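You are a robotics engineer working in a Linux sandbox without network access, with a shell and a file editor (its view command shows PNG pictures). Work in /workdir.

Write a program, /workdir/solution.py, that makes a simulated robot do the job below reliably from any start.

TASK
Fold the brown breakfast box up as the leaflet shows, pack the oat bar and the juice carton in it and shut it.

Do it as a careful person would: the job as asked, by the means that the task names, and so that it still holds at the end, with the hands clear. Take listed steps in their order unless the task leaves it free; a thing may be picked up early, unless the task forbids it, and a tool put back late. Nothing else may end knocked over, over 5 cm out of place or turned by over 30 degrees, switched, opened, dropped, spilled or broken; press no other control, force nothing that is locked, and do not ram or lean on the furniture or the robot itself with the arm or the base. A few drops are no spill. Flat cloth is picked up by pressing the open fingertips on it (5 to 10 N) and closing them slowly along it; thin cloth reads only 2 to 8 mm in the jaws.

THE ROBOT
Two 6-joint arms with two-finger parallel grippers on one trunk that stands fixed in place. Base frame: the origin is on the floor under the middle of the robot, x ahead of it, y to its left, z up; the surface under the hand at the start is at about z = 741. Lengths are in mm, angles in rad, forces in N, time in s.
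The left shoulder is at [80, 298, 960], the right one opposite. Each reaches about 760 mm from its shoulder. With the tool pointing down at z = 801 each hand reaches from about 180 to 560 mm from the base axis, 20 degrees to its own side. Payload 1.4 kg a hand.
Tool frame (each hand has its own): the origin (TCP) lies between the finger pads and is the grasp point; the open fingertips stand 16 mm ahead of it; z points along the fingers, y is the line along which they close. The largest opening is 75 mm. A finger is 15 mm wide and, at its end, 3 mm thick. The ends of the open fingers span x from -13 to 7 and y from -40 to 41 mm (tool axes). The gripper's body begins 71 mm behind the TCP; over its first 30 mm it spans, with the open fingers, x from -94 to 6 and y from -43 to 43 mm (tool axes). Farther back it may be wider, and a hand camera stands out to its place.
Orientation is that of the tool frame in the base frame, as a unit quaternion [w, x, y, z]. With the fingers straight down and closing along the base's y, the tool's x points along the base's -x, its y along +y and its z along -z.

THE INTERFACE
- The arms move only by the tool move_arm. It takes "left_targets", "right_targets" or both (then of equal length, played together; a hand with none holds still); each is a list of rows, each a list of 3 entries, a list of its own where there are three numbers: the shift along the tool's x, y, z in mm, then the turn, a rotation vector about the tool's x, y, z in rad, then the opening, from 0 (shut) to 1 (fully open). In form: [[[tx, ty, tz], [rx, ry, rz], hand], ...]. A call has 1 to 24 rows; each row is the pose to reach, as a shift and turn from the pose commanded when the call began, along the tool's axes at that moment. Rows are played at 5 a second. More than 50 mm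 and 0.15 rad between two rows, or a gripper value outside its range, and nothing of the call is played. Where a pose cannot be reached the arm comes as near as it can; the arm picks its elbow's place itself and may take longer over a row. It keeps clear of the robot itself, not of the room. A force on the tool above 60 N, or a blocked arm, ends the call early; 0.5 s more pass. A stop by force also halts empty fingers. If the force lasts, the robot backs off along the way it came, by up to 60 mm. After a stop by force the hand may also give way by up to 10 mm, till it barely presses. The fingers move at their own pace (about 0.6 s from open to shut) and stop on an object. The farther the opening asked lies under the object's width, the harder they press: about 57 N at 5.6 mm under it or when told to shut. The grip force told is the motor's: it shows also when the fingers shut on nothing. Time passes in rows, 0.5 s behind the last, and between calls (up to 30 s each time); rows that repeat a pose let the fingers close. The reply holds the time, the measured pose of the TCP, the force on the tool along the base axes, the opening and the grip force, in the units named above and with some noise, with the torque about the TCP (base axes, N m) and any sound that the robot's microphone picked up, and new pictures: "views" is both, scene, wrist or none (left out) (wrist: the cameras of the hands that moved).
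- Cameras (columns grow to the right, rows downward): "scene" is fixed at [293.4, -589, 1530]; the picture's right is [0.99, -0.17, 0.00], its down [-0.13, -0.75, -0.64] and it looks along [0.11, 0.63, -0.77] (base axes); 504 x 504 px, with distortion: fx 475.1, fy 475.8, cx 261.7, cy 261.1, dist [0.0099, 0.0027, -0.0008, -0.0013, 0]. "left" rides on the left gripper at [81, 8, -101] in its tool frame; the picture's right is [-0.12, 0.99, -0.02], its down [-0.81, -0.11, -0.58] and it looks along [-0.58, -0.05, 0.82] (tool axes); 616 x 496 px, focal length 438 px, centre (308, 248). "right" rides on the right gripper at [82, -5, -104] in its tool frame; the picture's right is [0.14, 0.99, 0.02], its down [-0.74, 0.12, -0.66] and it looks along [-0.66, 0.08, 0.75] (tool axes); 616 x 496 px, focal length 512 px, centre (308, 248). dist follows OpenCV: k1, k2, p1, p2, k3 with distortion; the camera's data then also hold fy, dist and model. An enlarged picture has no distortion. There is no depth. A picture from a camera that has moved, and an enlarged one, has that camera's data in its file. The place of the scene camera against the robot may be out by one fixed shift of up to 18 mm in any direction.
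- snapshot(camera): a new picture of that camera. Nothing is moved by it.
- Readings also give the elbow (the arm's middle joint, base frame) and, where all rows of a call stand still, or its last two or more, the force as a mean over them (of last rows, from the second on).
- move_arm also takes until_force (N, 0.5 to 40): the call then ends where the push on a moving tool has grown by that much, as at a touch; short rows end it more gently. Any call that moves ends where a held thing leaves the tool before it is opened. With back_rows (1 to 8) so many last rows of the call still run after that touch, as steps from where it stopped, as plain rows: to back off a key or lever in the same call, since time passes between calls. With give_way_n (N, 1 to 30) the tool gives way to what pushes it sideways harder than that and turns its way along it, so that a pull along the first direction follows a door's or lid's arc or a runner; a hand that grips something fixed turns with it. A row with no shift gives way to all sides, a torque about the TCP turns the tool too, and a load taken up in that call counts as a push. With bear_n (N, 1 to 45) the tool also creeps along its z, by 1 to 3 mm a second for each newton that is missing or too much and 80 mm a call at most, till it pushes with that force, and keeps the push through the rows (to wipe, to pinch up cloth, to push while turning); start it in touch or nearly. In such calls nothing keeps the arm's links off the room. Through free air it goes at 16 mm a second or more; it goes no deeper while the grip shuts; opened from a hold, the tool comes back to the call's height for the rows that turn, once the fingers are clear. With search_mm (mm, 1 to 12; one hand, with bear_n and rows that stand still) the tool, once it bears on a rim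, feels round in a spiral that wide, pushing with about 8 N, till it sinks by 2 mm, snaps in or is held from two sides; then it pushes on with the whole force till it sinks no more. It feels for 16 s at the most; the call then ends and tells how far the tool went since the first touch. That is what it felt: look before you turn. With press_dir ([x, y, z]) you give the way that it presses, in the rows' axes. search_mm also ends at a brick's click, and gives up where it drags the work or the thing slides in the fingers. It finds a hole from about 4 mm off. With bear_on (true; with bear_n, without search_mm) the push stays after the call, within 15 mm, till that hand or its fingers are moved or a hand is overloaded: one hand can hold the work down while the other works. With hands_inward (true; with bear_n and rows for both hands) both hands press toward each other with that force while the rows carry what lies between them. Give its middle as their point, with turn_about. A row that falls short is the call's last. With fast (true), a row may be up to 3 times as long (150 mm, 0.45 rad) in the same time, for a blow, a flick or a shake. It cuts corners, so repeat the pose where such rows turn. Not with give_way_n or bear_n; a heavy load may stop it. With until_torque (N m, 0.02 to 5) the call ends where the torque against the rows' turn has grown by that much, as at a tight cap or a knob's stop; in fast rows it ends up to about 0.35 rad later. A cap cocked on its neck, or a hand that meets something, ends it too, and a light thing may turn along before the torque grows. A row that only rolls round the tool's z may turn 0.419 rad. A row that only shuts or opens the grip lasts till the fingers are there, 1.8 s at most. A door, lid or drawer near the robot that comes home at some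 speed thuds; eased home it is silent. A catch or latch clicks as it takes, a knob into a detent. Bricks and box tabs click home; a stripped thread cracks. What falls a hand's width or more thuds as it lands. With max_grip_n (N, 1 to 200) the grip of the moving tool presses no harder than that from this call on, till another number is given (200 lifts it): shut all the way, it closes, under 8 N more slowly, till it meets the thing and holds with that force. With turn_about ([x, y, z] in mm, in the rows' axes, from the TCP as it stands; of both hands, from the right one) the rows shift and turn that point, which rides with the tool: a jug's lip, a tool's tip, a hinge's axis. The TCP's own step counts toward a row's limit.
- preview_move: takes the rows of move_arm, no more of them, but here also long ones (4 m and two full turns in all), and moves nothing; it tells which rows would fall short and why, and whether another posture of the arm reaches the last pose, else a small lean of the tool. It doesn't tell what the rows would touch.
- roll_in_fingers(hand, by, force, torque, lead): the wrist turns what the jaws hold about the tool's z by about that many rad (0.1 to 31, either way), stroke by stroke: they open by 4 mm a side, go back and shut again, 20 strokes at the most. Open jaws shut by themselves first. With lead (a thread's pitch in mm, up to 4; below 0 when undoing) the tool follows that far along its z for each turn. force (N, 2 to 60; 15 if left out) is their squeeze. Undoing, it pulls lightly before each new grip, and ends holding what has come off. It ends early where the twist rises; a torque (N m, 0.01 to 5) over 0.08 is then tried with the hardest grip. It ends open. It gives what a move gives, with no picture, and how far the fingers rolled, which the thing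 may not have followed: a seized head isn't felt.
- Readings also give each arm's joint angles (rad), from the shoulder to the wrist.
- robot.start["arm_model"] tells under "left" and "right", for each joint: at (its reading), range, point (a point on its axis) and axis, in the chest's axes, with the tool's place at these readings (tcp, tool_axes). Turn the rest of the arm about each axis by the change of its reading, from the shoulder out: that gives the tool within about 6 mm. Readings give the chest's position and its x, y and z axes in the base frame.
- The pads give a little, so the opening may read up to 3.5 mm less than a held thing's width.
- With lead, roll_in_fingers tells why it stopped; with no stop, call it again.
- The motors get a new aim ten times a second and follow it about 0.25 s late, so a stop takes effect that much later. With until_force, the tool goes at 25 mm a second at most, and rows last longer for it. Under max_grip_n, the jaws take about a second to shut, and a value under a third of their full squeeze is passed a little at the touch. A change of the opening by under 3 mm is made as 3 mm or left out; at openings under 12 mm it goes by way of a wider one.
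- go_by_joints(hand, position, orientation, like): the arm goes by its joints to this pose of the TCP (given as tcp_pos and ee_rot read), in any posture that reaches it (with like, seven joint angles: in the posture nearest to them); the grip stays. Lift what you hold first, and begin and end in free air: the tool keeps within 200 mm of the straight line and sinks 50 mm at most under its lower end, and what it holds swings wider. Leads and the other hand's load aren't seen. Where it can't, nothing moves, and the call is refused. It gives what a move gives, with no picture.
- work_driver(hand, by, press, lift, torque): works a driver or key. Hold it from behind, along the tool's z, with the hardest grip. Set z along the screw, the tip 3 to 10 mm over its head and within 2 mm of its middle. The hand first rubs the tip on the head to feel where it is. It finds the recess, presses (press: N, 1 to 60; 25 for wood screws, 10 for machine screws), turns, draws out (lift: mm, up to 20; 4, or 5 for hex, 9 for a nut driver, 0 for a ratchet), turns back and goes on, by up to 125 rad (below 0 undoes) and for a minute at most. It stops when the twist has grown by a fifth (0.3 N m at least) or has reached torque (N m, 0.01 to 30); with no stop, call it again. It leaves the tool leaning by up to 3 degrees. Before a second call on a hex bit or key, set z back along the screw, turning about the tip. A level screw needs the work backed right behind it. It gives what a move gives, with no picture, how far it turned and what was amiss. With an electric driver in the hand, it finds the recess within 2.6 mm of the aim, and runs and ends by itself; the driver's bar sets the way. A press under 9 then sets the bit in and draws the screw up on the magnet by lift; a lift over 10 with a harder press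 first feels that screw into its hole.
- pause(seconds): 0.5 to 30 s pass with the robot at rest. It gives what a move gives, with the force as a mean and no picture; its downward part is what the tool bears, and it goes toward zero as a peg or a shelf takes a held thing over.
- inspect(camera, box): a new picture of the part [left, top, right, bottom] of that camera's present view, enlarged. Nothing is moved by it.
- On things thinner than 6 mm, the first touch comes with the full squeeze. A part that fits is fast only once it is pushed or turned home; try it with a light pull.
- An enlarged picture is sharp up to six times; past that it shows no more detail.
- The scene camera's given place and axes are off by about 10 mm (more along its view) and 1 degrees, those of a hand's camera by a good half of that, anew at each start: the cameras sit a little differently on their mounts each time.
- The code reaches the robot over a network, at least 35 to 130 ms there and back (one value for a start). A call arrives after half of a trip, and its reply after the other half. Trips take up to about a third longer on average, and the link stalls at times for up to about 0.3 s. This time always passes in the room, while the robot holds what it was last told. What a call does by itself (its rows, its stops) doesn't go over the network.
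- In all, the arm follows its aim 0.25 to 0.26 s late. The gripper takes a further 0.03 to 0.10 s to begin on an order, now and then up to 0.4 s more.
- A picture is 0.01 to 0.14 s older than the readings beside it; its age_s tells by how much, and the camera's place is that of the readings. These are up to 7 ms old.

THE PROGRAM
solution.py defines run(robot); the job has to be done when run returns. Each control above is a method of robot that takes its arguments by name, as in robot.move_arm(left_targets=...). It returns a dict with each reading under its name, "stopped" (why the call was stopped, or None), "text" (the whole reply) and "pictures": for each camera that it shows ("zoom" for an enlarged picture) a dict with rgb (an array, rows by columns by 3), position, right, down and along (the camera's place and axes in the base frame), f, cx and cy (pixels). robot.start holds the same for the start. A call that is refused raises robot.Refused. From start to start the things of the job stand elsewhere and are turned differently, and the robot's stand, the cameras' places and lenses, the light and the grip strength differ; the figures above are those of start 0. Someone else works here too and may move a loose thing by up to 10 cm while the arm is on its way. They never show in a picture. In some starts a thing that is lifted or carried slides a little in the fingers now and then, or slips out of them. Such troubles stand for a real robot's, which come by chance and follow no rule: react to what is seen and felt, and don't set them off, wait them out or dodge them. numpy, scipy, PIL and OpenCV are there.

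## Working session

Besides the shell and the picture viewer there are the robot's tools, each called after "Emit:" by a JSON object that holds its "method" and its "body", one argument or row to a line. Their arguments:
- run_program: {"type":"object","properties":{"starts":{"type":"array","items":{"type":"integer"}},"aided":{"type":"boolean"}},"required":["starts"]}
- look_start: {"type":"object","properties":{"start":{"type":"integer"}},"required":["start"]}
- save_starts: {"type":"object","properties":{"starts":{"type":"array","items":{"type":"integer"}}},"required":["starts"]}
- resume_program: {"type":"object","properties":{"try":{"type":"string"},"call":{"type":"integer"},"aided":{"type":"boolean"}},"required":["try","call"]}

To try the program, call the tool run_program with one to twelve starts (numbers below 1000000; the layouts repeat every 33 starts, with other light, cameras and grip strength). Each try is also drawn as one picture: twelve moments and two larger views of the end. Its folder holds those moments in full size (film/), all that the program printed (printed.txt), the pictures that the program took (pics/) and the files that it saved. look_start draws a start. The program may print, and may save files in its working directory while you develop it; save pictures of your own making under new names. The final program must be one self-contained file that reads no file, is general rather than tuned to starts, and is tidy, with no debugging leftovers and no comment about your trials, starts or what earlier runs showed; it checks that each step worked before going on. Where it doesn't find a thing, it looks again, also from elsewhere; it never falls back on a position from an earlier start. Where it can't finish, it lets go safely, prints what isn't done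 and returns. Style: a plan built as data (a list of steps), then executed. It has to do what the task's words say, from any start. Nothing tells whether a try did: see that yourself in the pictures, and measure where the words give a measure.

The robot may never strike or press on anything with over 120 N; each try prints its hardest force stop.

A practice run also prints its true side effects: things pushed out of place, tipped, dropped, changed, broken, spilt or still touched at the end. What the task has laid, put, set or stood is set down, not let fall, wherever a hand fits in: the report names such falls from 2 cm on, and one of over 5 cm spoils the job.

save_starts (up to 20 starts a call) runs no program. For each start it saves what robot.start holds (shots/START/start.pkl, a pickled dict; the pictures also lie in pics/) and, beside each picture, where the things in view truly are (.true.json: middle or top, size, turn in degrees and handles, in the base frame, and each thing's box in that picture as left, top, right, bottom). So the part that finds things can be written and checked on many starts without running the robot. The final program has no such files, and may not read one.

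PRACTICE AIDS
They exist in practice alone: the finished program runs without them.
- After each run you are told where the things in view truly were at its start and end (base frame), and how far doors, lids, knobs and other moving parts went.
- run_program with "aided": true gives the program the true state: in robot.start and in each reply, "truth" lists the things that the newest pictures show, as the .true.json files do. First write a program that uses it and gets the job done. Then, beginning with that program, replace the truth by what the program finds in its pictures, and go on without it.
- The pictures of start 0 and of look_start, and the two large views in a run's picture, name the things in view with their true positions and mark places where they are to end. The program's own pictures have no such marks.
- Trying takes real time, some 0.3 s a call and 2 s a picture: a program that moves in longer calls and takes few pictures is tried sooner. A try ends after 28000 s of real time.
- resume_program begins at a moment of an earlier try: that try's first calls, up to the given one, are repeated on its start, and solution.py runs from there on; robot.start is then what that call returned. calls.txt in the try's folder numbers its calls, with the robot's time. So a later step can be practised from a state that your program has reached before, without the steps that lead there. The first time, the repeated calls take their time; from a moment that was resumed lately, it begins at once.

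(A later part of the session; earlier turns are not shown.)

```bash
cd /workdir && cat src/f_job.py src/g_prepare.py
```

```text
# ----------------------------------------------------------------------------------- the job

ON_TABLE = (8, 8, 1, .3, .3, 2)  # how far a box that stands on the table may be off


class Job:
    """The robot, what it knows of the things, and the moves and looks that the steps are made of."""

    def __init__(self, robot):
        self.rig = Rig(robot)
        self.arms = self.rig.arms
        self.cameras = {side: Camera(arm, robot.start["pictures"][arm.name]) for side, arm in self.arms.items()}
        self.items = breakfast()
        self.box = None
        self.holder = None  # the side whose hand holds the box
        self.level = 755.  # the table is no higher than this, till it has been seen
        self.far = 640.  # up to here the table is known to be free of the leaflet's stand

    def blocks(self):
        table = Block(shift(500, 0, self.level - 50), np.array([400, 900, 50]))
        stand = Block(shift(self.far + 20, 0, self.level) @ ry(20) @ shift(50, 0, 200), np.array([50, 450, 200]))
        things = [item.block() for item in self.items.values() if item.pose is not None]
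        return [table, stand] + things + (self.box.blocks() if self.box else [])

    def stand_at(self, x, y, angle):
        return shift(x, y, self.level) @ rz(angle)

    def bearing(self, side, point):
        """The direction from a point to an arm's shoulder."""
        x, y = self.arms[side].shoulder[:2] - point[:2]
        return np.degrees(np.arctan2(y, x))

    def fly(self, side, pose, opening=None):
        self.rig.travel(self.arms[side], pose, self.blocks(), opening)

    def reach(self, side, pose, opening=None):
        """Goes through free air to a pose in the box frame."""
        self.fly(side, self.box.pose @ pose, opening)

    def rest(self, side):
        self.fly(side, shift(290, -390 * side, 950) @ aim(180), FULL)

    def go(self, side, *path, **options):
        """Goes straight through waypoints in the box frame."""
        self.together({side: path}, **options)

    def together(self, paths, frame=None, **options):
        frame = self.box.pose if frame is None else frame
        self.rig.move({self.arms[side]: path for side, path in paths.items()}, frame, **options)

    def pinch(self, *sides):
        """Shuts the fingers on card."""
        self.together({side: [At(opening=0)] for side in sides}, dwell=3, max_grip_n=200)
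        self.check_pinch(*sides)

    def check_pinch(self, *sides):
        for side in sides:
            if self.arms[side].width < 1.3:
                raise Trouble(f"the {NAMES[side]} hand does not hold the card")

    def let_go(self, side, opening=25, back=70):
        """Unloads a hand, opens it and draws it back along its fingers."""
        self.go(side, At(), At(opening=opening), dwell=2)
        if self.holder == side:
            self.holder = None
        self.go(side, self.arms[side].goal @ shift(z=-back), frame=BASE, speed=80, max_grip_n=200)

    def view(self, side):
        name = NAMES[side]
        picture = self.rig.call("snapshot", camera=name)["pictures"][name]
        return View(self.cameras[side], picture, self.arms[-side])

    def face(self, side, point, swing=0, lean_toward=0, lean=0, distance=300):
        """Aims a camera at a point, from as near to the given way as the arm can.

        The swing and the lean's direction count from the bearing of the shoulder.
        """
        arm, bearing = self.arms[side], self.bearing(side, point)
        router = Router(arm, self.arms[-side], self.blocks(), FULL)
        for ease, more in ((1, 0), (.85, 0), (.85, 10), (.6, 10), (.6, -15), (.4, 20), (0, 25), (0, 40)):
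            orientation = aim(bearing + side * swing * ease, bearing + side * lean_toward * ease, lean + more)
            pose = self.cameras[side].tip_to_see(point, orientation, distance)
            q = arm.solve(pose)
            if q is not None and q[1] > -.4 and .45 < q[2] < 2.8 and router.gaps(q[None]).min() > 25:
                self.fly(side, pose, FULL)
                return True
        return False

    def look(self, side, point, creases=None, loose=ON_TABLE, **ways):
        """Finds the box anew, aiming a camera at a point of it. `creases` tells how far each may be off."""
        return self.refit(self.views_of(side, point, **ways), creases, loose)

    def refit(self, views, creases=None, loose=ON_TABLE):
        """Fits the box as it is believed to be, and tries other angles for the creases that are in doubt."""
        def merit(fit):
            surprise = sum(abs(fit.box.angles[name] - self.box.angles[name]) / spread for name, spread in creases.items())
            return cover.score(fit.box) + .15 * fit.agrees.sum() - .3 * (~fit.agrees).sum() - surprise

        creases, cover = creases or {}, Cover(views, self.level)
        fit = Fit(self.box, views, loose, creases)
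        if fit.support() < .6:
            fit = max(fit, Fit(cover.search(self.box), views, loose, creases), key=merit)
        for name, spread in creases.items():
            if spread > 5 and (fit.support(name) < .8 or fit.doubt(name) > 3):
                starts = [Box(fit.box.pose, {**fit.box.angles, name: self.box.angles[name] + step * spread})
                          for step in (-4.5, -3, -1.5, 1.5, 3, 4.5)]
                fit = max(fit, *(Fit(start, views, loose, creases) for start in starts), key=merit)
        return self.adopt(fit)

    def adopt(self, fit):
        if fit.support() < .5:
            raise Trouble("the box does not look as expected")
        self.box.pose = fit.box.pose
        self.box.angles.update(fit.box.angles)
        return fit

    def free_hands(self, keep=None):
        """Takes the hands, but for the one to keep, off whatever they touch."""
        for side, arm in self.arms.items():
            arm.trim = np.zeros(6)
            if side == keep and arm.width > 1.3:
                self.go(side, At(force=-Z))
            elif self.box and arm.goal[2, 3] < self.level + 280:
                for back in (60, 25, 0):
                    with suppress(Trouble):
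                        self.let_go(side, min(arm.width + 14, FULL), back)
                        break

    def recover(self, creases):
        """Gets ready to try a step again: frees the hands and sees how the box and some creases stand."""
        self.free_hands(self.holder)
        sides = [side for side in NAMES if side != self.holder]
        for side in sides:
            self.rest(side)
        if self.box:
            views = [view for side in sides for view in self.views_of(side, (40 * side, 0, 40))]
            self.refit(views, dict.fromkeys(creases, 15), (15, 15, 1, .5, .5, 5))

    def views_of(self, side, point, ways=((0, 0, 15), (55, 20, 15))):
        """Views of a point of the box from several ways."""
        return [self.view(side) for way in ways if self.face(side, apply(self.box.pose, point), *way)] or [self.view(side)]


# ------------------------------------------------------------------------------ getting ready

# For the right hand: where its camera stands and which way it looks.
SURVEY = [(350, -220, -85), (250, -350, -10), (230, -150, 15), (300, -300, 80)]
# For the right hand: the offset of the point looked at, swing, way of the lean, lean, distance.
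TOUR = [(90, 0, 90, 35, 40, 290), (90, 0, 60, 70, 20, 340), (90, 0, 90, 0, 50, 290), (0, 0, 80, 0, 30, 320),
        (0, -110, 60, -70, 50, 280), (60, 0, 90, -70, 50, 280), (0, -60, 0, -30, 10, 330), (60, 0, -90, -70, 20, 300),
        (60, 0, -90, 0, 0, 320), (90, 0, -90, 0, 40, 290), (0, -110, -90, 35, 50, 280), (0, -110, -30, 70, 50, 330),
        (0, 40, -90, 70, 55, 280)]

# For the right hand: where a thing may wait, the best place first.
ASIDE = [(585, -335), (500, -370), (400, -370), (520, -440), (400, -480)]


def survey(job, side):
    views = []
    for x, y, way in SURVEY:
        job.fly(side, shift(x + 80 * cos(way), side * (y + 80 * sin(way)), 975) @ aim(180 + side * way, 180, 3), FULL)
        views.append(job.view(side))
    job.rest(side)
    return views


def learn_the_place(job):
    """Finds the flat blank and the two things, and calibrates both arms on the blank."""
    for side in sorted(NAMES, key=lambda side: side * job.arms[side].goal[1, 3]):
        job.rest(side)
    views = {side: survey(job, side) for side in NAMES}
    for side, camera in job.cameras.items():
        camera.learn_white(views[side])
    rough, _ = find_flat(views[1] + views[-1], shift(380, 0, 740), 280, range(-180, 180, 4))
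    calibration = Calibration(list(job.cameras.values()), rough)
    middle = apply(rough, (0, 40, 0))
    for side, camera in job.cameras.items():
        for dx, dy, *way in TOUR:
            point = np.clip(middle[0], 370, 410) + dx, side * (np.clip(side * middle[1] - 60, -150, 30) + dy), 740
            if job.face(side, np.array(point), *way):
                views[side].append(job.view(side))
                calibration.add(views[side][-1])
        job.rest(side)
        camera.arm.learn_lag(views[side])
    if min(map(calibration.agreeing, job.cameras.values())) < 7:
        raise Trouble("the views of the blank do not agree")
    job.box, job.level = Box(calibration.place), calibration.place[2, 3]
    job.far = max(farthest(job.box.pose) + 8, 630)
    for arm in job.arms.values():
        arm.goal = arm.base @ arm.tool(arm.true_joints(arm.wanted)) @ TIP
    for view in views[1] + views[-1]:
        view.pose = view.camera.pose(view)
    for item in job.items.values():
        guess_item(job, item, views[1] + views[-1])


def farthest(pose):
    return max((panel.outline @ pose[0, :2]).max() for panel in PANELS.values()) + pose[0, 3]


def guess_item(job, item, views):
    """Takes the place that the most views agree on."""
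    spots = [spot for view in views if (spot := item.spot(view, job.level))]
    if spots:
        def backing(spot):
            return sum(merit * max(0, 1 - norm(place - spot[1]) / 70) for merit, place, _ in spots)
        item.pose = shift(*max(spots, key=backing)[1])
    return bool(spots)


def side_of(job, item):
    return 1 if item.pose[1, 3] < job.box.pose[1, 3] else -1


def find_item(job, item):
    """Measures a thing from close by, and looks round for it if it is not there."""
    for _ in range(4):
        error = np.inf
        if item.pose is not None:
            side = side_of(job, item)
            views = [job.view(side) for swing in (55, -55) if job.face(side, item.pose[:3, 3], swing, distance=290)]
            error = item.measure(views, job.level)
        if error < 2.5:
            return
        if np.isinf(error):
            for side in NAMES:
                job.rest(side)
            guess_item(job, item, survey(job, 1) + survey(job, -1))
    raise Trouble(f"the {item.name} is not to be found")


def grip_pose(item, flip, lean, slant=0):
    """The fingertips' pose in a thing's own frame, for a grip across its middle."""
    orientation = rz(flip) @ rx(slant) @ aim(0, 0, lean)
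    height = 6.5 + .1 * lean + item.size[1] / 2 * abs(sin(slant))
    along = orientation[:3, 2]
    return shift(*(0, 0, item.size[2] / 2) + along * (height - item.size[2] / 2) / along[2]) @ orientation


def take(job, item, grip):
    """Grips a thing. Gives up, with the hand above it, if it has been moved meanwhile."""
    side, before = side_of(job, item), item.pose
    arm, opening = job.arms[side], min(item.size[1] + 24, FULL)
    job.fly(side, before @ grip @ shift(z=-45), opening)
    if not item.seen_at(before, job.view(side), 6):
        return False
    job.go(side, grip, frame=before, speed=50)
    job.rig.settle(arm)
    job.go(side, At(opening=0), dwell=7, max_grip_n=item.grip)
    if not holds(job, side, item):
        job.let_go(side, opening, 45)
        return False
    return True


def holds(job, side, item):
    return -8 < job.arms[side].width - item.size[1] < 14


def place_aside(job, side):
    """The best place beside the blank that it does not sweep over on its way to lying square."""
    card = np.vstack([apply(stage, RIM_POINT) for stage in squaring(job, np.linspace(0, 1, 12))])
    places = [job.stand_at(x, y * side, job.bearing(side, (x, y * side))) for x, y in ASIDE]
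    return max(places, key=lambda place: min((abs(apply(inv(place), card)[:, :2]) - (60, 26)).max(1).min(), 15))


def is_aside(job, item):
    place = place_aside(job, side_of(job, item))
    return apart(place, item.pose)[0] < 25 and abs(wrap(heading(item.pose) - heading(place), 180)) < 25


def way_aside(job, item, side):
    """A grip, and the places and height by which it takes a thing aside or, failing that, nearer to hand.

    A thing that can only be gripped askew is not lifted, but slid.
    """
    arm, options = job.arms[side], []
    router = Router(arm, job.arms[-side], job.blocks()[1:2], FULL)
    for flip, lean, slant in itertools.product((0, 180), (-22, -10, 5, 15, 22, 28, 35), (0, 7, -7, 14, -14, 21, -21)):
        grip, handy = grip_pose(item, flip, lean, slant), job.stand_at(440, -300 * side, 180 - flip)
        distance, angle = apart(item.pose, handy)
        goals = [(40, blend(item.pose, handy, 1 / max(1, distance / 110, angle / 60)))]
        goals += [(0, place_aside(job, side) @ rz(-flip))] * (abs(slant) < 10)
        for cost, goal in goals:
            places = [blend(item.pose, goal, share) for share in np.linspace(0, 1, 6)]
            postures = [arm.solve(place @ grip @ shift(z=-back)) for place in places for back in (0, 50)]
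            if all(q is not None and q[2] > .45 for q in postures):
                room = router.gaps(np.array(postures)).min()
                cost += 2 * abs(slant) + abs(lean - 12) / 3 + max(0, 20 - room)
                options += [(cost, grip, places, 12 * (abs(slant) < 10))] * bool(room > 0)
    if not options:
        raise Trouble(f"the {item.name} is out of reach")
    return min(options, key=lambda option: option[0])[1:]


def put_aside(job, name):
    """Moves a thing, just above the table, to where it is out of the way and easy to take."""
    item = job.items[name]
    for _ in range(7):
        find_item(job, item)
        side = side_of(job, item)
        if is_aside(job, item):
            return job.rest(side)
        grip, places, lift = way_aside(job, item, side)
        if take(job, item, grip):
            carried = [At(place @ shift(z=lift) @ grip, force=(0, 0, item.weight * bool(lift))) for place in places]
            job.go(side, carried[0], *carried, frame=BASE, speed=80)
            job.go(side, places[-1] @ grip, frame=BASE, speed=30)
            job.let_go(side, FULL, 50)
            item.pose = places[-1]
    raise Trouble(f"the {name} is still in the way")


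PRESS_POINTS = [(0, -95, 0), (0, 100, 0), (0, 200, 0), (0, 290, 0)] + [
    (side * x, y, 0) for side in NAMES for x, y in ((215, 0), (140, 0), (70, -95), (70, 100), (120, 210))]


def look_at_blank(job):
    views = [job.view(side) for side in NAMES
             if job.face(side, apply(job.box.pose, (0, 40, 0)) - (0, 100 * side, 0), distance=320)]
    rough, _ = find_flat(views, job.box.pose, 140, range(-40, 41, 4))
    job.adopt(Fit(Box(job.stand_at(*rough[:2, 3], heading(rough))), views, (8, 8, .01, .01, .01, 3), idle=.5))


def squaring(job, shares):
    """Poses of the blank on its way to lying square before the robot, clear of the leaflet's stand."""
    stages = [blend(job.box.pose, job.stand_at(min(job.far - 330, 325), 10, -91), share) for share in shares]
    limit = max(job.far, farthest(job.box.pose))
    return [shift(min(0, limit - farthest(stage))) @ stage for stage in stages]


def square_blank(job):
    """Slides and turns the blank under two fingertips till its lid points away from the robot."""
    def travelled(start, end):
        return (apply(end, RIM_POINT) - apply(start, RIM_POINT)).ravel()

    look_at_blank(job)
    overshoot = 1.1
    for attempt in range(9):
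        distance, angle = apart(*squaring(job, (0, 1)))
        if distance < 10 + attempt and angle < 2.5 + attempt / 3:
            return
        stages = squaring(job, np.linspace(0, min(overshoot, 45 / max(angle, 1), 190 / distance), 6))
        paths = press_paths(job, stages)
        job.rest(-1)
        for side, path in paths.items():
            job.fly(side, shift(z=25) @ path[0].pose, 0)
        job.box = Box(stages[4])
        job.together(paths, frame=BASE, speed=55)
        look_at_blank(job)
        meant, made = travelled(stages[0], stages[-1]), travelled(stages[0], job.box.pose)
        overshoot = 1 / np.clip(made @ meant / (meant @ meant), .55, 1)
    raise Trouble("the blank does not slide into place")


def press_paths(job, stages):
    """For both hands, waypoints that press a fingertip on the blank, take it through the stages and lift it off."""
    def track(side, point):
        arm, points = job.arms[side], [apply(stage, point) + (0, 0, 5) for stage in stages]
        bearing = job.bearing(side, points[2])
        lean = np.interp(max(norm(place - arm.shoulder) for place in points), (380, 520), (0, 20))
        poses = [shift(*place) @ aim(bearing + 65 * side, bearing, lean) for place in points]
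        postures = [arm.solve(pose, SLACK) for pose in poses]
        if any(q is None for q in postures) or Router(arm, job.arms[-side], [], 0).gaps(np.array(postures))[:, 0].min() < 30:
            return None
        cost = max(norm(place[:2] - (400, stage[1, 3] * .6 - 190 * side)) for place, stage in zip(points, stages))
        return cost, poses, arm.balls(np.array(postures), 0)

    def cost_of(pair):
        (right_cost, _, right), (left_cost, _, left) = pair
        gap = (norm(right[:, :, None] - left[:, None], axis=-1) - BALLS[:, 4:5] - BALLS[:, 4]).min()
        return right_cost + left_cost + 50 * max(0, 55 - gap)

    def path(poses):
        points, press = [pose[:3, 3] for pose in poses], -3.5 * Z
        sliding = [At(pose, force=press + 1.6 * unit(after - before))
                   for pose, before, after in zip(poses, [points[0]] + points, [points[1]] + points[1:])]
        return [At(poses[0]), At(poses[0], force=press), *sliding, sliding[-1], At(poses[-1], force=press),
                At(shift(z=25) @ poses[-1])]

    pairs = list(itertools.product(*(filter(None, [track(side, point) for point in PRESS_POINTS]) for side in NAMES)))
    if not pairs:
        raise Trouble("the blank is out of reach")
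    return {side: path(poses) for side, (_, poses, _) in zip(NAMES, min(pairs, key=cost_of))}
```

```bash
cd /workdir && cat src/h_walls.py src/i_sides.py src/j_pack.py
```

```text
# ------------------------------------------------------------------- the front and back walls

def one_finger(point, orientation, toward, opening, force=(0, 0, 0)):
    """The waypoint that puts one fingertip at a point: of the two, the one that lies toward a direction."""
    jaw = np.sign(orientation[:3, 1] @ toward)
    return At(shift(*point) @ orientation @ shift(y=-jaw * opening / 2), opening, force)


def edge_grip(x, y, wrist, camera):
    """A pinch on the flat blank, with the wrist and the camera toward two bearings at right angles."""
    return shift(x, y, THICK / 2) @ aim(camera, wrist, 90)


def tilted(side, angle):
    """Lifts one side of the box by turning it about the floor's other side."""
    return about((-108 * side, 0, 0), ry(-angle * side))


def flick_ear(job, push):
    """Lifts the right back ear off the table, by pushing a fingertip on its edge and drawing it up."""
    def at(point, force=(0, 0, 0)):
        return one_finger(point, aim(-90, 0, 10), X, 50, force)

    edge = np.array([167, 96, 0.])
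    job.reach(1, at(edge + (5, 0, 30)).pose, 50)
    job.go(1, at(edge + (5, 0, 6)), at(edge + 4 * X, -1.5 * Z), *[at(edge, (-push, 0, up)) for up in (-2.5, -1, 0, 1)],
           speed=30)
    folds = [swung("right back ear", 0, angle) for angle in (12, 24, 36, 48, 60)]
    job.go(1, *[at(apply(fold, edge), fold[:3, :3] @ (-push, 0, 1)) for fold in folds],
           at(edge + (-15, 0, 55)), at(edge + (10, 0, 70)), speed=60)
    job.box.angles["right back ear"] = 20


def take_back_ear(job):
    """Pinches the right back ear while the left hand holds the blank down. Gives the grip on the flat wall."""
    ear, angles = "right back ear", job.box.angles
    pin = shift(-40, 15, THICK) @ aim(200, 200, 20)
    job.reach(-1, shift(z=25) @ pin, FULL)
    job.go(-1, pin, At(force=-4 * Z), speed=60)
    for push in (5.5, 7, 8.5, 6.5, 8):
        if angles[ear] < 14 and angles["back wall"] < 15:
            job.go(-1, At(force=-4 * push * Z))
            flick_ear(job, push)
            job.look(1, (110, 60, 0), {ear: 15}, ways=[(-50, 0, 25)])
    if angles[ear] < 14 and angles["back wall"] < 15:
        raise Trouble("the ear does not come off the table")

    orientation, wall = aim(-90, 0, 45) @ ry(16), swung("back wall", angles["back wall"])
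    points = [((185, 103, 35), 36), ((180, 103, 7), 36), ((148, 103, 7), 36)]
    points += [(apply(swung(ear, 0, angle), (105 + out, 103, 0)), opening)
               for out, angle, opening in ((42, 25, 36), (38, 45, 30), (16, 45, 20), (16, 45, 12))]
    path = [one_finger(point, orientation, X, opening) for point, opening in points]
    grip = shift(*apply(swung(ear, 0, 45), (121, 103, THICK / 2))) @ orientation
    job.reach(1, wall @ path[0].pose, 36)
    job.go(1, *path, At(grip, 0), frame=job.box.pose @ wall, speed=80, dwell=3)
    job.go(-1, At(), shift(z=40) @ pin)
    angles[ear] = 45
    job.check_pinch(1)
    return grip


def raise_back_wall(job):
    """The right hand draws the back wall up by its ear; the left takes it over and keeps it upright."""
    def hold(angle, out=0):
        return swung("back wall", angle) @ edge_grip(-93, 123, 148, 58) @ shift(z=-out)

    job.look(1, (60, 40, 0), {"back wall": 3, "right back ear": 3})
    grip = take_back_ear(job)
    job.reach(-1, shift(-260, -30, 110) @ aim(-110))
    job.go(1, *[swung("back wall", angle) @ grip for angle in np.linspace(job.box.angles["back wall"], 73, 7)])
    job.box.angles["back wall"], job.box.pose = 71, job.stand_at(360, -25, -81)
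    job.go(1, swung("back wall", 73) @ grip, speed=60)
    job.look(-1, (-70, 60, 30), {"back wall": 6, "lid": 2}, loose=(12, 12, 2, 2, 1, 4))

    angle = job.box.angles["back wall"]
    job.reach(-1, hold(angle, 80), 40)
    job.go(-1, hold(angle))
    job.pinch(-1)
    job.holder = -1
    job.let_go(1)
    job.together({-1: [hold(between) for between in np.linspace(angle, 94, 4)],
                  1: [shift(260, 0, 120) @ aim(-60, -20, 35)]})
    job.box.pose = job.stand_at(475, -15, -86)
    job.box.angles.update({"back wall": 94, "right back ear": 22})
    job.go(-1, hold(94), speed=50)
    job.arms[-1].insist(1)
    job.go(-1, hold(94), At(force=-Z))
    job.look(1, (60, 0, 30), {"back wall": 3, "right back ear": 8})
    if job.box.angles["back wall"] < 85:
        raise Trouble("the back wall is not upright")


def raise_front_wall(job):
    """The left hand tips the box, so that the right can pinch the front ear and draw the wall up by it."""
    def grip(wall, ear, out=0):
        return swung("right front ear", wall, ear) @ edge_grip(127, -102.5, -42, -132) @ shift(z=-out)

    held, tilt, start = inv(job.box.pose) @ job.arms[-1].goal, tilted(1, 8), job.box.angles["front wall"]
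    if start > 35:
        return
    scoop = grip(start, 40)
    job.reach(1, tilt @ shift(60, 0, 30) @ scoop, 50)
    job.together({-1: [tilt @ held], 1: [At(), tilt @ shift(50, 0, -14) @ scoop]})
    job.go(1, tilt @ shift(8, 0, -14) @ scoop, At(tilt @ shift(z=-6) @ scoop, 24), At(tilt @ scoop, 0), speed=50, dwell=3)
    job.together({-1: [At(held, force=-2 * Z)], 1: [grip(start, 52)]}, speed=60)
    job.check_pinch(1, -1)
    job.go(1, *[At(grip(wall, np.interp(wall, (0, 40, 80, 105), (52, 35, -10, -5))), force=-2 * Z)
                for wall in np.linspace(start, 105, 8)])
    job.go(1, grip(80, 0), grip(60, 5), speed=80)
    job.let_go(1)
    job.box.angles.update({"front wall": 52, "right front ear": 0})
    job.look(1, (60, -30, 30), {"front wall": 10, "right front ear": 12})
    if job.box.angles["front wall"] < 35:
        raise Trouble("the front wall did not come up")


def crease_front_wall(job):
    """Presses the front wall far over, so that it stands upright when it has sprung back."""
    def pose(y, z, lean):
        return shift(-35, y, z) @ ry(12) @ aim(0, -90, lean)

    def on_wall(angle):
        return pose(*apply(swung("front wall", angle), (0, -122.5, -1.5))[1:], np.interp(angle, (40, 140), (25, 12)))

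    def push(angle):
        return np.interp(angle, (50, 90, 138, 142, 150), (0, 3.5, 6, 10, 20)) * apply(rx(-min(angle, 150)), Z)

    def press(angles, speed):
        job.together({1: [At(on_wall(angle), force=push(angle)) for angle in angles],
                      -1: [At(force=(0, min(0, .5 - push(angle) @ (0, 1, .4 * (angle > 90))), -1)) for angle in angles]},
                     speed=speed)

    job.reach(1, pose(-135, 100, 15), 0)
    job.go(1, pose(-130, 25, 22))
    press((55, 65, 78, 90, 100, 110, 120, 130, 138), 60)
    press((142, 150, 160), 40)
    job.rig.call("pause", seconds=15)
    press((130, 115), 50)
    job.together({1: [on_wall(angle) for angle in (100, 85, 70, 60)] + [pose(-110, 120, 15)], -1: [At(force=-Z)]}, speed=50)
    job.box.angles.update({"front wall": 89, "right front ear": -14, "left front ear": -18})
    job.look(1, (60, -30, 30), {"front wall": 7, "right front ear": 10, "left front ear": 5, "back wall": 2})
    if job.box.angles["front wall"] < 72:
        raise Trouble("the front wall does not stay upright")


def lean_back_wall(job, angle):
    """Sets the back wall to an angle, if the left hand holds it."""
    if job.holder == -1:
        held = inv(job.box.pose) @ job.arms[-1].goal
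        job.go(-1, At(swung("back wall", angle - job.box.angles["back wall"]) @ held, force=-3 * Z), speed=20, dwell=2)
        job.box.angles["back wall"] = angle


# ------------------------------------------------------------------- the ears and side walls

ENDS = {1: "back", -1: "front"}
# For the right hand, with the ear at 0, 45, 100 and 145 degrees: camera's side, way of the lean, lean.
EAR_AIMS = {1: [(-115, -14, 54), (-115, -8, 49), (-130, -30, 47), (-135, -60, 42)],
            -1: [(-150, -75, 22), (-135, -37, 42), (-130, -20, 42), (-130, -10, 42)]}


def fold_ear(job, side, end):
    """Sweeps an ear far into the box with the shut fingers, so that it springs back to about square."""
    def at(angle, out=41, up=20):
        point = apply(swung(ear, angles[wall], angle), (side * (105 + out), end * (66.5 + up), -2.5))
        way = [np.interp(angle, (0, 45, 100, 145), column) for column in zip(*EAR_AIMS[end])]
        return shift(*point) @ mirrored(side, aim(*way))

    wall, ear, angles = f"{ENDS[end]} wall", f"{NAMES[side]} {ENDS[end]} ear", job.box.angles
    lean_back_wall(job, 86)  # keeps its ear off the floor and the lid's wing clear of the side wall
    start = angles[ear]
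    if end > 0:
        approach = [at(start, 100, 70), at(start - 20, 95, 30), at(start - 35, 45)]
    else:
        approach = [at(start - 35, 55, 100), at(start - 35, 55)]
    job.reach(side, approach[0], 0)
    job.go(side, *approach)
    job.go(side, *map(at, np.linspace(start - 10, 147, 9)), speed=70)
    job.rig.call("pause", seconds=10)
    job.go(side, *map(at, np.linspace(130, 55, 5)), shift(45 * side, 0, 65) @ at(55), speed=80)
    angles[ear] = 81
    job.look(side, (80 * side, 0, 30), {ear: 12, "front wall": 7, "back wall": 2})
    if angles[ear] < 55:
        raise Trouble("the ear does not stay folded")


def side_wall_finger(side, x, y, z, lean, back, opening, force=(0, 0, 0)):
    """A waypoint for the finger that faces the middle of the box, given as for the right hand."""
    at = one_finger((x, y, z), ry(lean) @ rx(back) @ aim(-90), -X, opening)
    return At(mirrored(side, at.pose), opening, np.multiply(force, (side, 1, 1)))


def roll_side_wall(job, side):
    """Scoops a side wall up, rolls its inner part over the ears and draws it in between the fingers."""
    def under(x, z, lean):
        return side_wall_finger(side, x, 0, z, lean, 25, 0)

    def raising(outer, inner, opening=0):
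        fold = swung("right inner wall", outer, inner / 2, inner / 2)
        return side_wall_finger(side, *apply(fold, (224, 15, -1.5)), 56, 38, opening, outer / 55 * fold[:3, 2])

    def rolling(inner, down):
        """One fingertip lies on the inner wall, the other half-way up the outer wall."""
        top = min(.85 * inner, 88)
        x, y, z = apply(swung("right inner wall", 90, top, inner - top), (min(210 + inner / 4, 231), 15, -1.5))
        across, up = 109.5 - x, max(z - 42 + max(inner - 105, 0) / 4, 0)
        lean = np.degrees(np.arctan2(up, across))
        return side_wall_finger(side, x, y, z, lean, 38, np.hypot(across, up), (-1.2, 0, -down))

    arm, held = job.arms[side], inv(job.box.pose) @ job.arms[-side].goal
    job.reach(side, under(275, 60, 45).pose, 0)
    job.together({-side: [tilted(side, 7) @ held], side: [At(), under(268, 10, 52)]})
    job.go(side, under(232, 10, 52), speed=60)
    job.together({-side: [At(tilted(side, -1) @ held, force=-6 * Z)], side: [under(225, 30, 55)]}, speed=60)
    job.go(side, raising(20, 35), raising(40, 30), raising(60, 20), raising(78, 12), raising(90, 15), speed=80)
    if arm.off_goal() > 18:
        job.go(side, raising(60, 0).pose, raising(25, 0).pose, speed=80)
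        raise Trouble("the side wall does not come up")
    job.go(side, raising(90, 25, 35), raising(90, 35, 68), *map(rolling, (50, 70, 90, 105), (2, 2.5, 3, 3.5)), speed=60)
    job.go(side, *map(rolling, (120, 135, 147), (3.5, 3, 2)), speed=40, dwell=1)
    if arm.off_goal() > 18:
        raise Trouble("the inner wall does not roll in")
    for squeezed in (97, 99, 100, 100):  # the tabs scrape over the floor for the last centimetre
        job.go(side, *[side_wall_finger(side, x, 15, z, 0, 38, 110 - x, (0, 0, -2))
                       for x, z in ((78, 26), (82, 18), (82, 17), (88, 17), (92, 17), (squeezed, 17))], speed=25, dwell=3)
        if arm.width < 14.5:
            break
    else:
        raise Trouble("the inner wall does not come home")
    name = NAMES[side]
    job.box.angles.update({f"{name} {part}": 90 for part in ("outer wall", "wall top", "inner wall", "front ear", "back ear")})
    job.box.angles["front wall"] = 88.5
    lean_back_wall(job, 88)
    seat_tabs(job, side)


def seat_tabs(job, side):
    """Presses the wall's top down with the palm while the fingers guide the tabs to their slots."""
    def at(z, opening, down=0):
        return At(mirrored(side, shift(104.5, 24, z) @ rx(46) @ aim(-90)), opening, -down * Z)

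    clicks = job.rig.clicks
    job.go(side, At(opening=20), at(32, 20), at(21, 20), at(21, 20, 8), speed=25)
    for opening, push in ((7.5, 14), (6.5, 14), (8, 16), (5.5, 16), (7, 20), (5, 20), (8.5, 24), (7, 24), (6, 24)):
        job.go(side, at(21, opening, push - 4), *[at(21, opening, push)] * 10)
        job.go(side, at(21, 14, push), dwell=6)
        if job.rig.clicks >= clicks + 2:
            break
    job.go(side, at(21, None), at(21, 24), At(), at(110, 24), speed=80)
    job.look(side, (60 * side, 0, 30))
    if job.rig.clicks < clicks + 2:
        raise Trouble("the tabs did not click")


def hold_side_wall(job, side, x, y, angle):
    """Takes the box over by a finished side wall and sets it at a place."""
    grip = shift(105 * side, -5, 35) @ rx(39) @ aim(-90)
    if job.holder != side:
        job.reach(side, grip @ shift(z=-70), 30)
        job.go(side, grip)
        job.pinch(side)
        if job.holder:
            job.let_go(-side, 30, 90)
        job.holder = side
    job.rest(-side)
    job.box.pose = job.stand_at(x, y, angle)
    job.go(side, At(grip, force=-2 * Z), At(), At(), At(opening=22), speed=40, dwell=2)
    job.rig.settle(job.arms[side])
    job.pinch(side)
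    job.go(side, At(force=-2 * Z))
    job.look(-side, (-70 * side, 0, 30), {"back wall": 2})


# ----------------------------------------------------------------------------------- packing

def pack(job, name, y, roll):
    """Lays a thing lengthwise in the box, at its own hand's end, while the other hand holds the box.

    The thing goes in rolled toward the front by `roll`, which keeps the hand off the open lid.
    """
    item = job.items[name]
    side = side_of(job, item)
    arm = job.arms[side]
    hold_side_wall(job, -side, 450, 90 * side, -90 - 25 * side)
    find_item(job, item)
    flip = 180 * (cos(heading(item.pose) - job.bearing(side, item.pose[:3, 3])) < 0)
    grip = grip_pose(item, flip, 20)
    if not take(job, item, grip):
        raise Trouble(f"the {name} was not taken")

    def at(x, y, z, roll=0):
        pose = shift(side * x, y, z + item.size[1] / 2 * abs(sin(roll))) @ rx(roll) @ rz(90 - 90 * side - flip)
        return At(pose @ grip, force=item.weight * Z)

    x = 91 - item.size[0] / 2
    job.go(side, At(shift(z=15) @ inv(job.box.pose) @ arm.goal, force=item.weight * Z), speed=50)
    job.go(side, at(270, 50, 20), at(250, -15, 30), at(190, -15, 90, roll), at(x, 0, 90, roll), speed=100)
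    job.go(side, at(x, 0, 70, roll), at(x, y, 20, roll), speed=50)
    job.rig.settle(arm)
    job.go(side, at(x, y, THICK, roll).pose, speed=30)
    job.go(side, At(opening=arm.width + 9), dwell=3)
    job.go(side, shift(z=20) @ arm.goal @ shift(z=-70), frame=BASE, speed=60, max_grip_n=200)
    item.pose = job.box.pose @ shift(side * x, y, THICK)
    job.look(side, (0, 0, 20))


def push_back(job, name):
    """Pushes a packed thing to the back wall, to make room before it."""
    item = job.items[name]
    side = side_of(job, item)
    x = (inv(job.box.pose) @ item.pose)[0, 3]

    def at(y, z):
        return shift(x, y, z) @ rx(np.interp(y, (-20, 25), (0, 12))) @ mirrored(side, aim(0, 0, 20))

    job.reach(side, at(-20, 90), 0)
    job.go(side, at(-20, 10), speed=80)
    job.rig.settle(job.arms[side])
    job.go(side, At(at(60 - item.size[1], 10), force=.7 * Y), speed=50, dwell=3)
    job.go(side, at(-5, 12), at(-20, 90), speed=80)
    job.look(side, (0, 0, 20))
```

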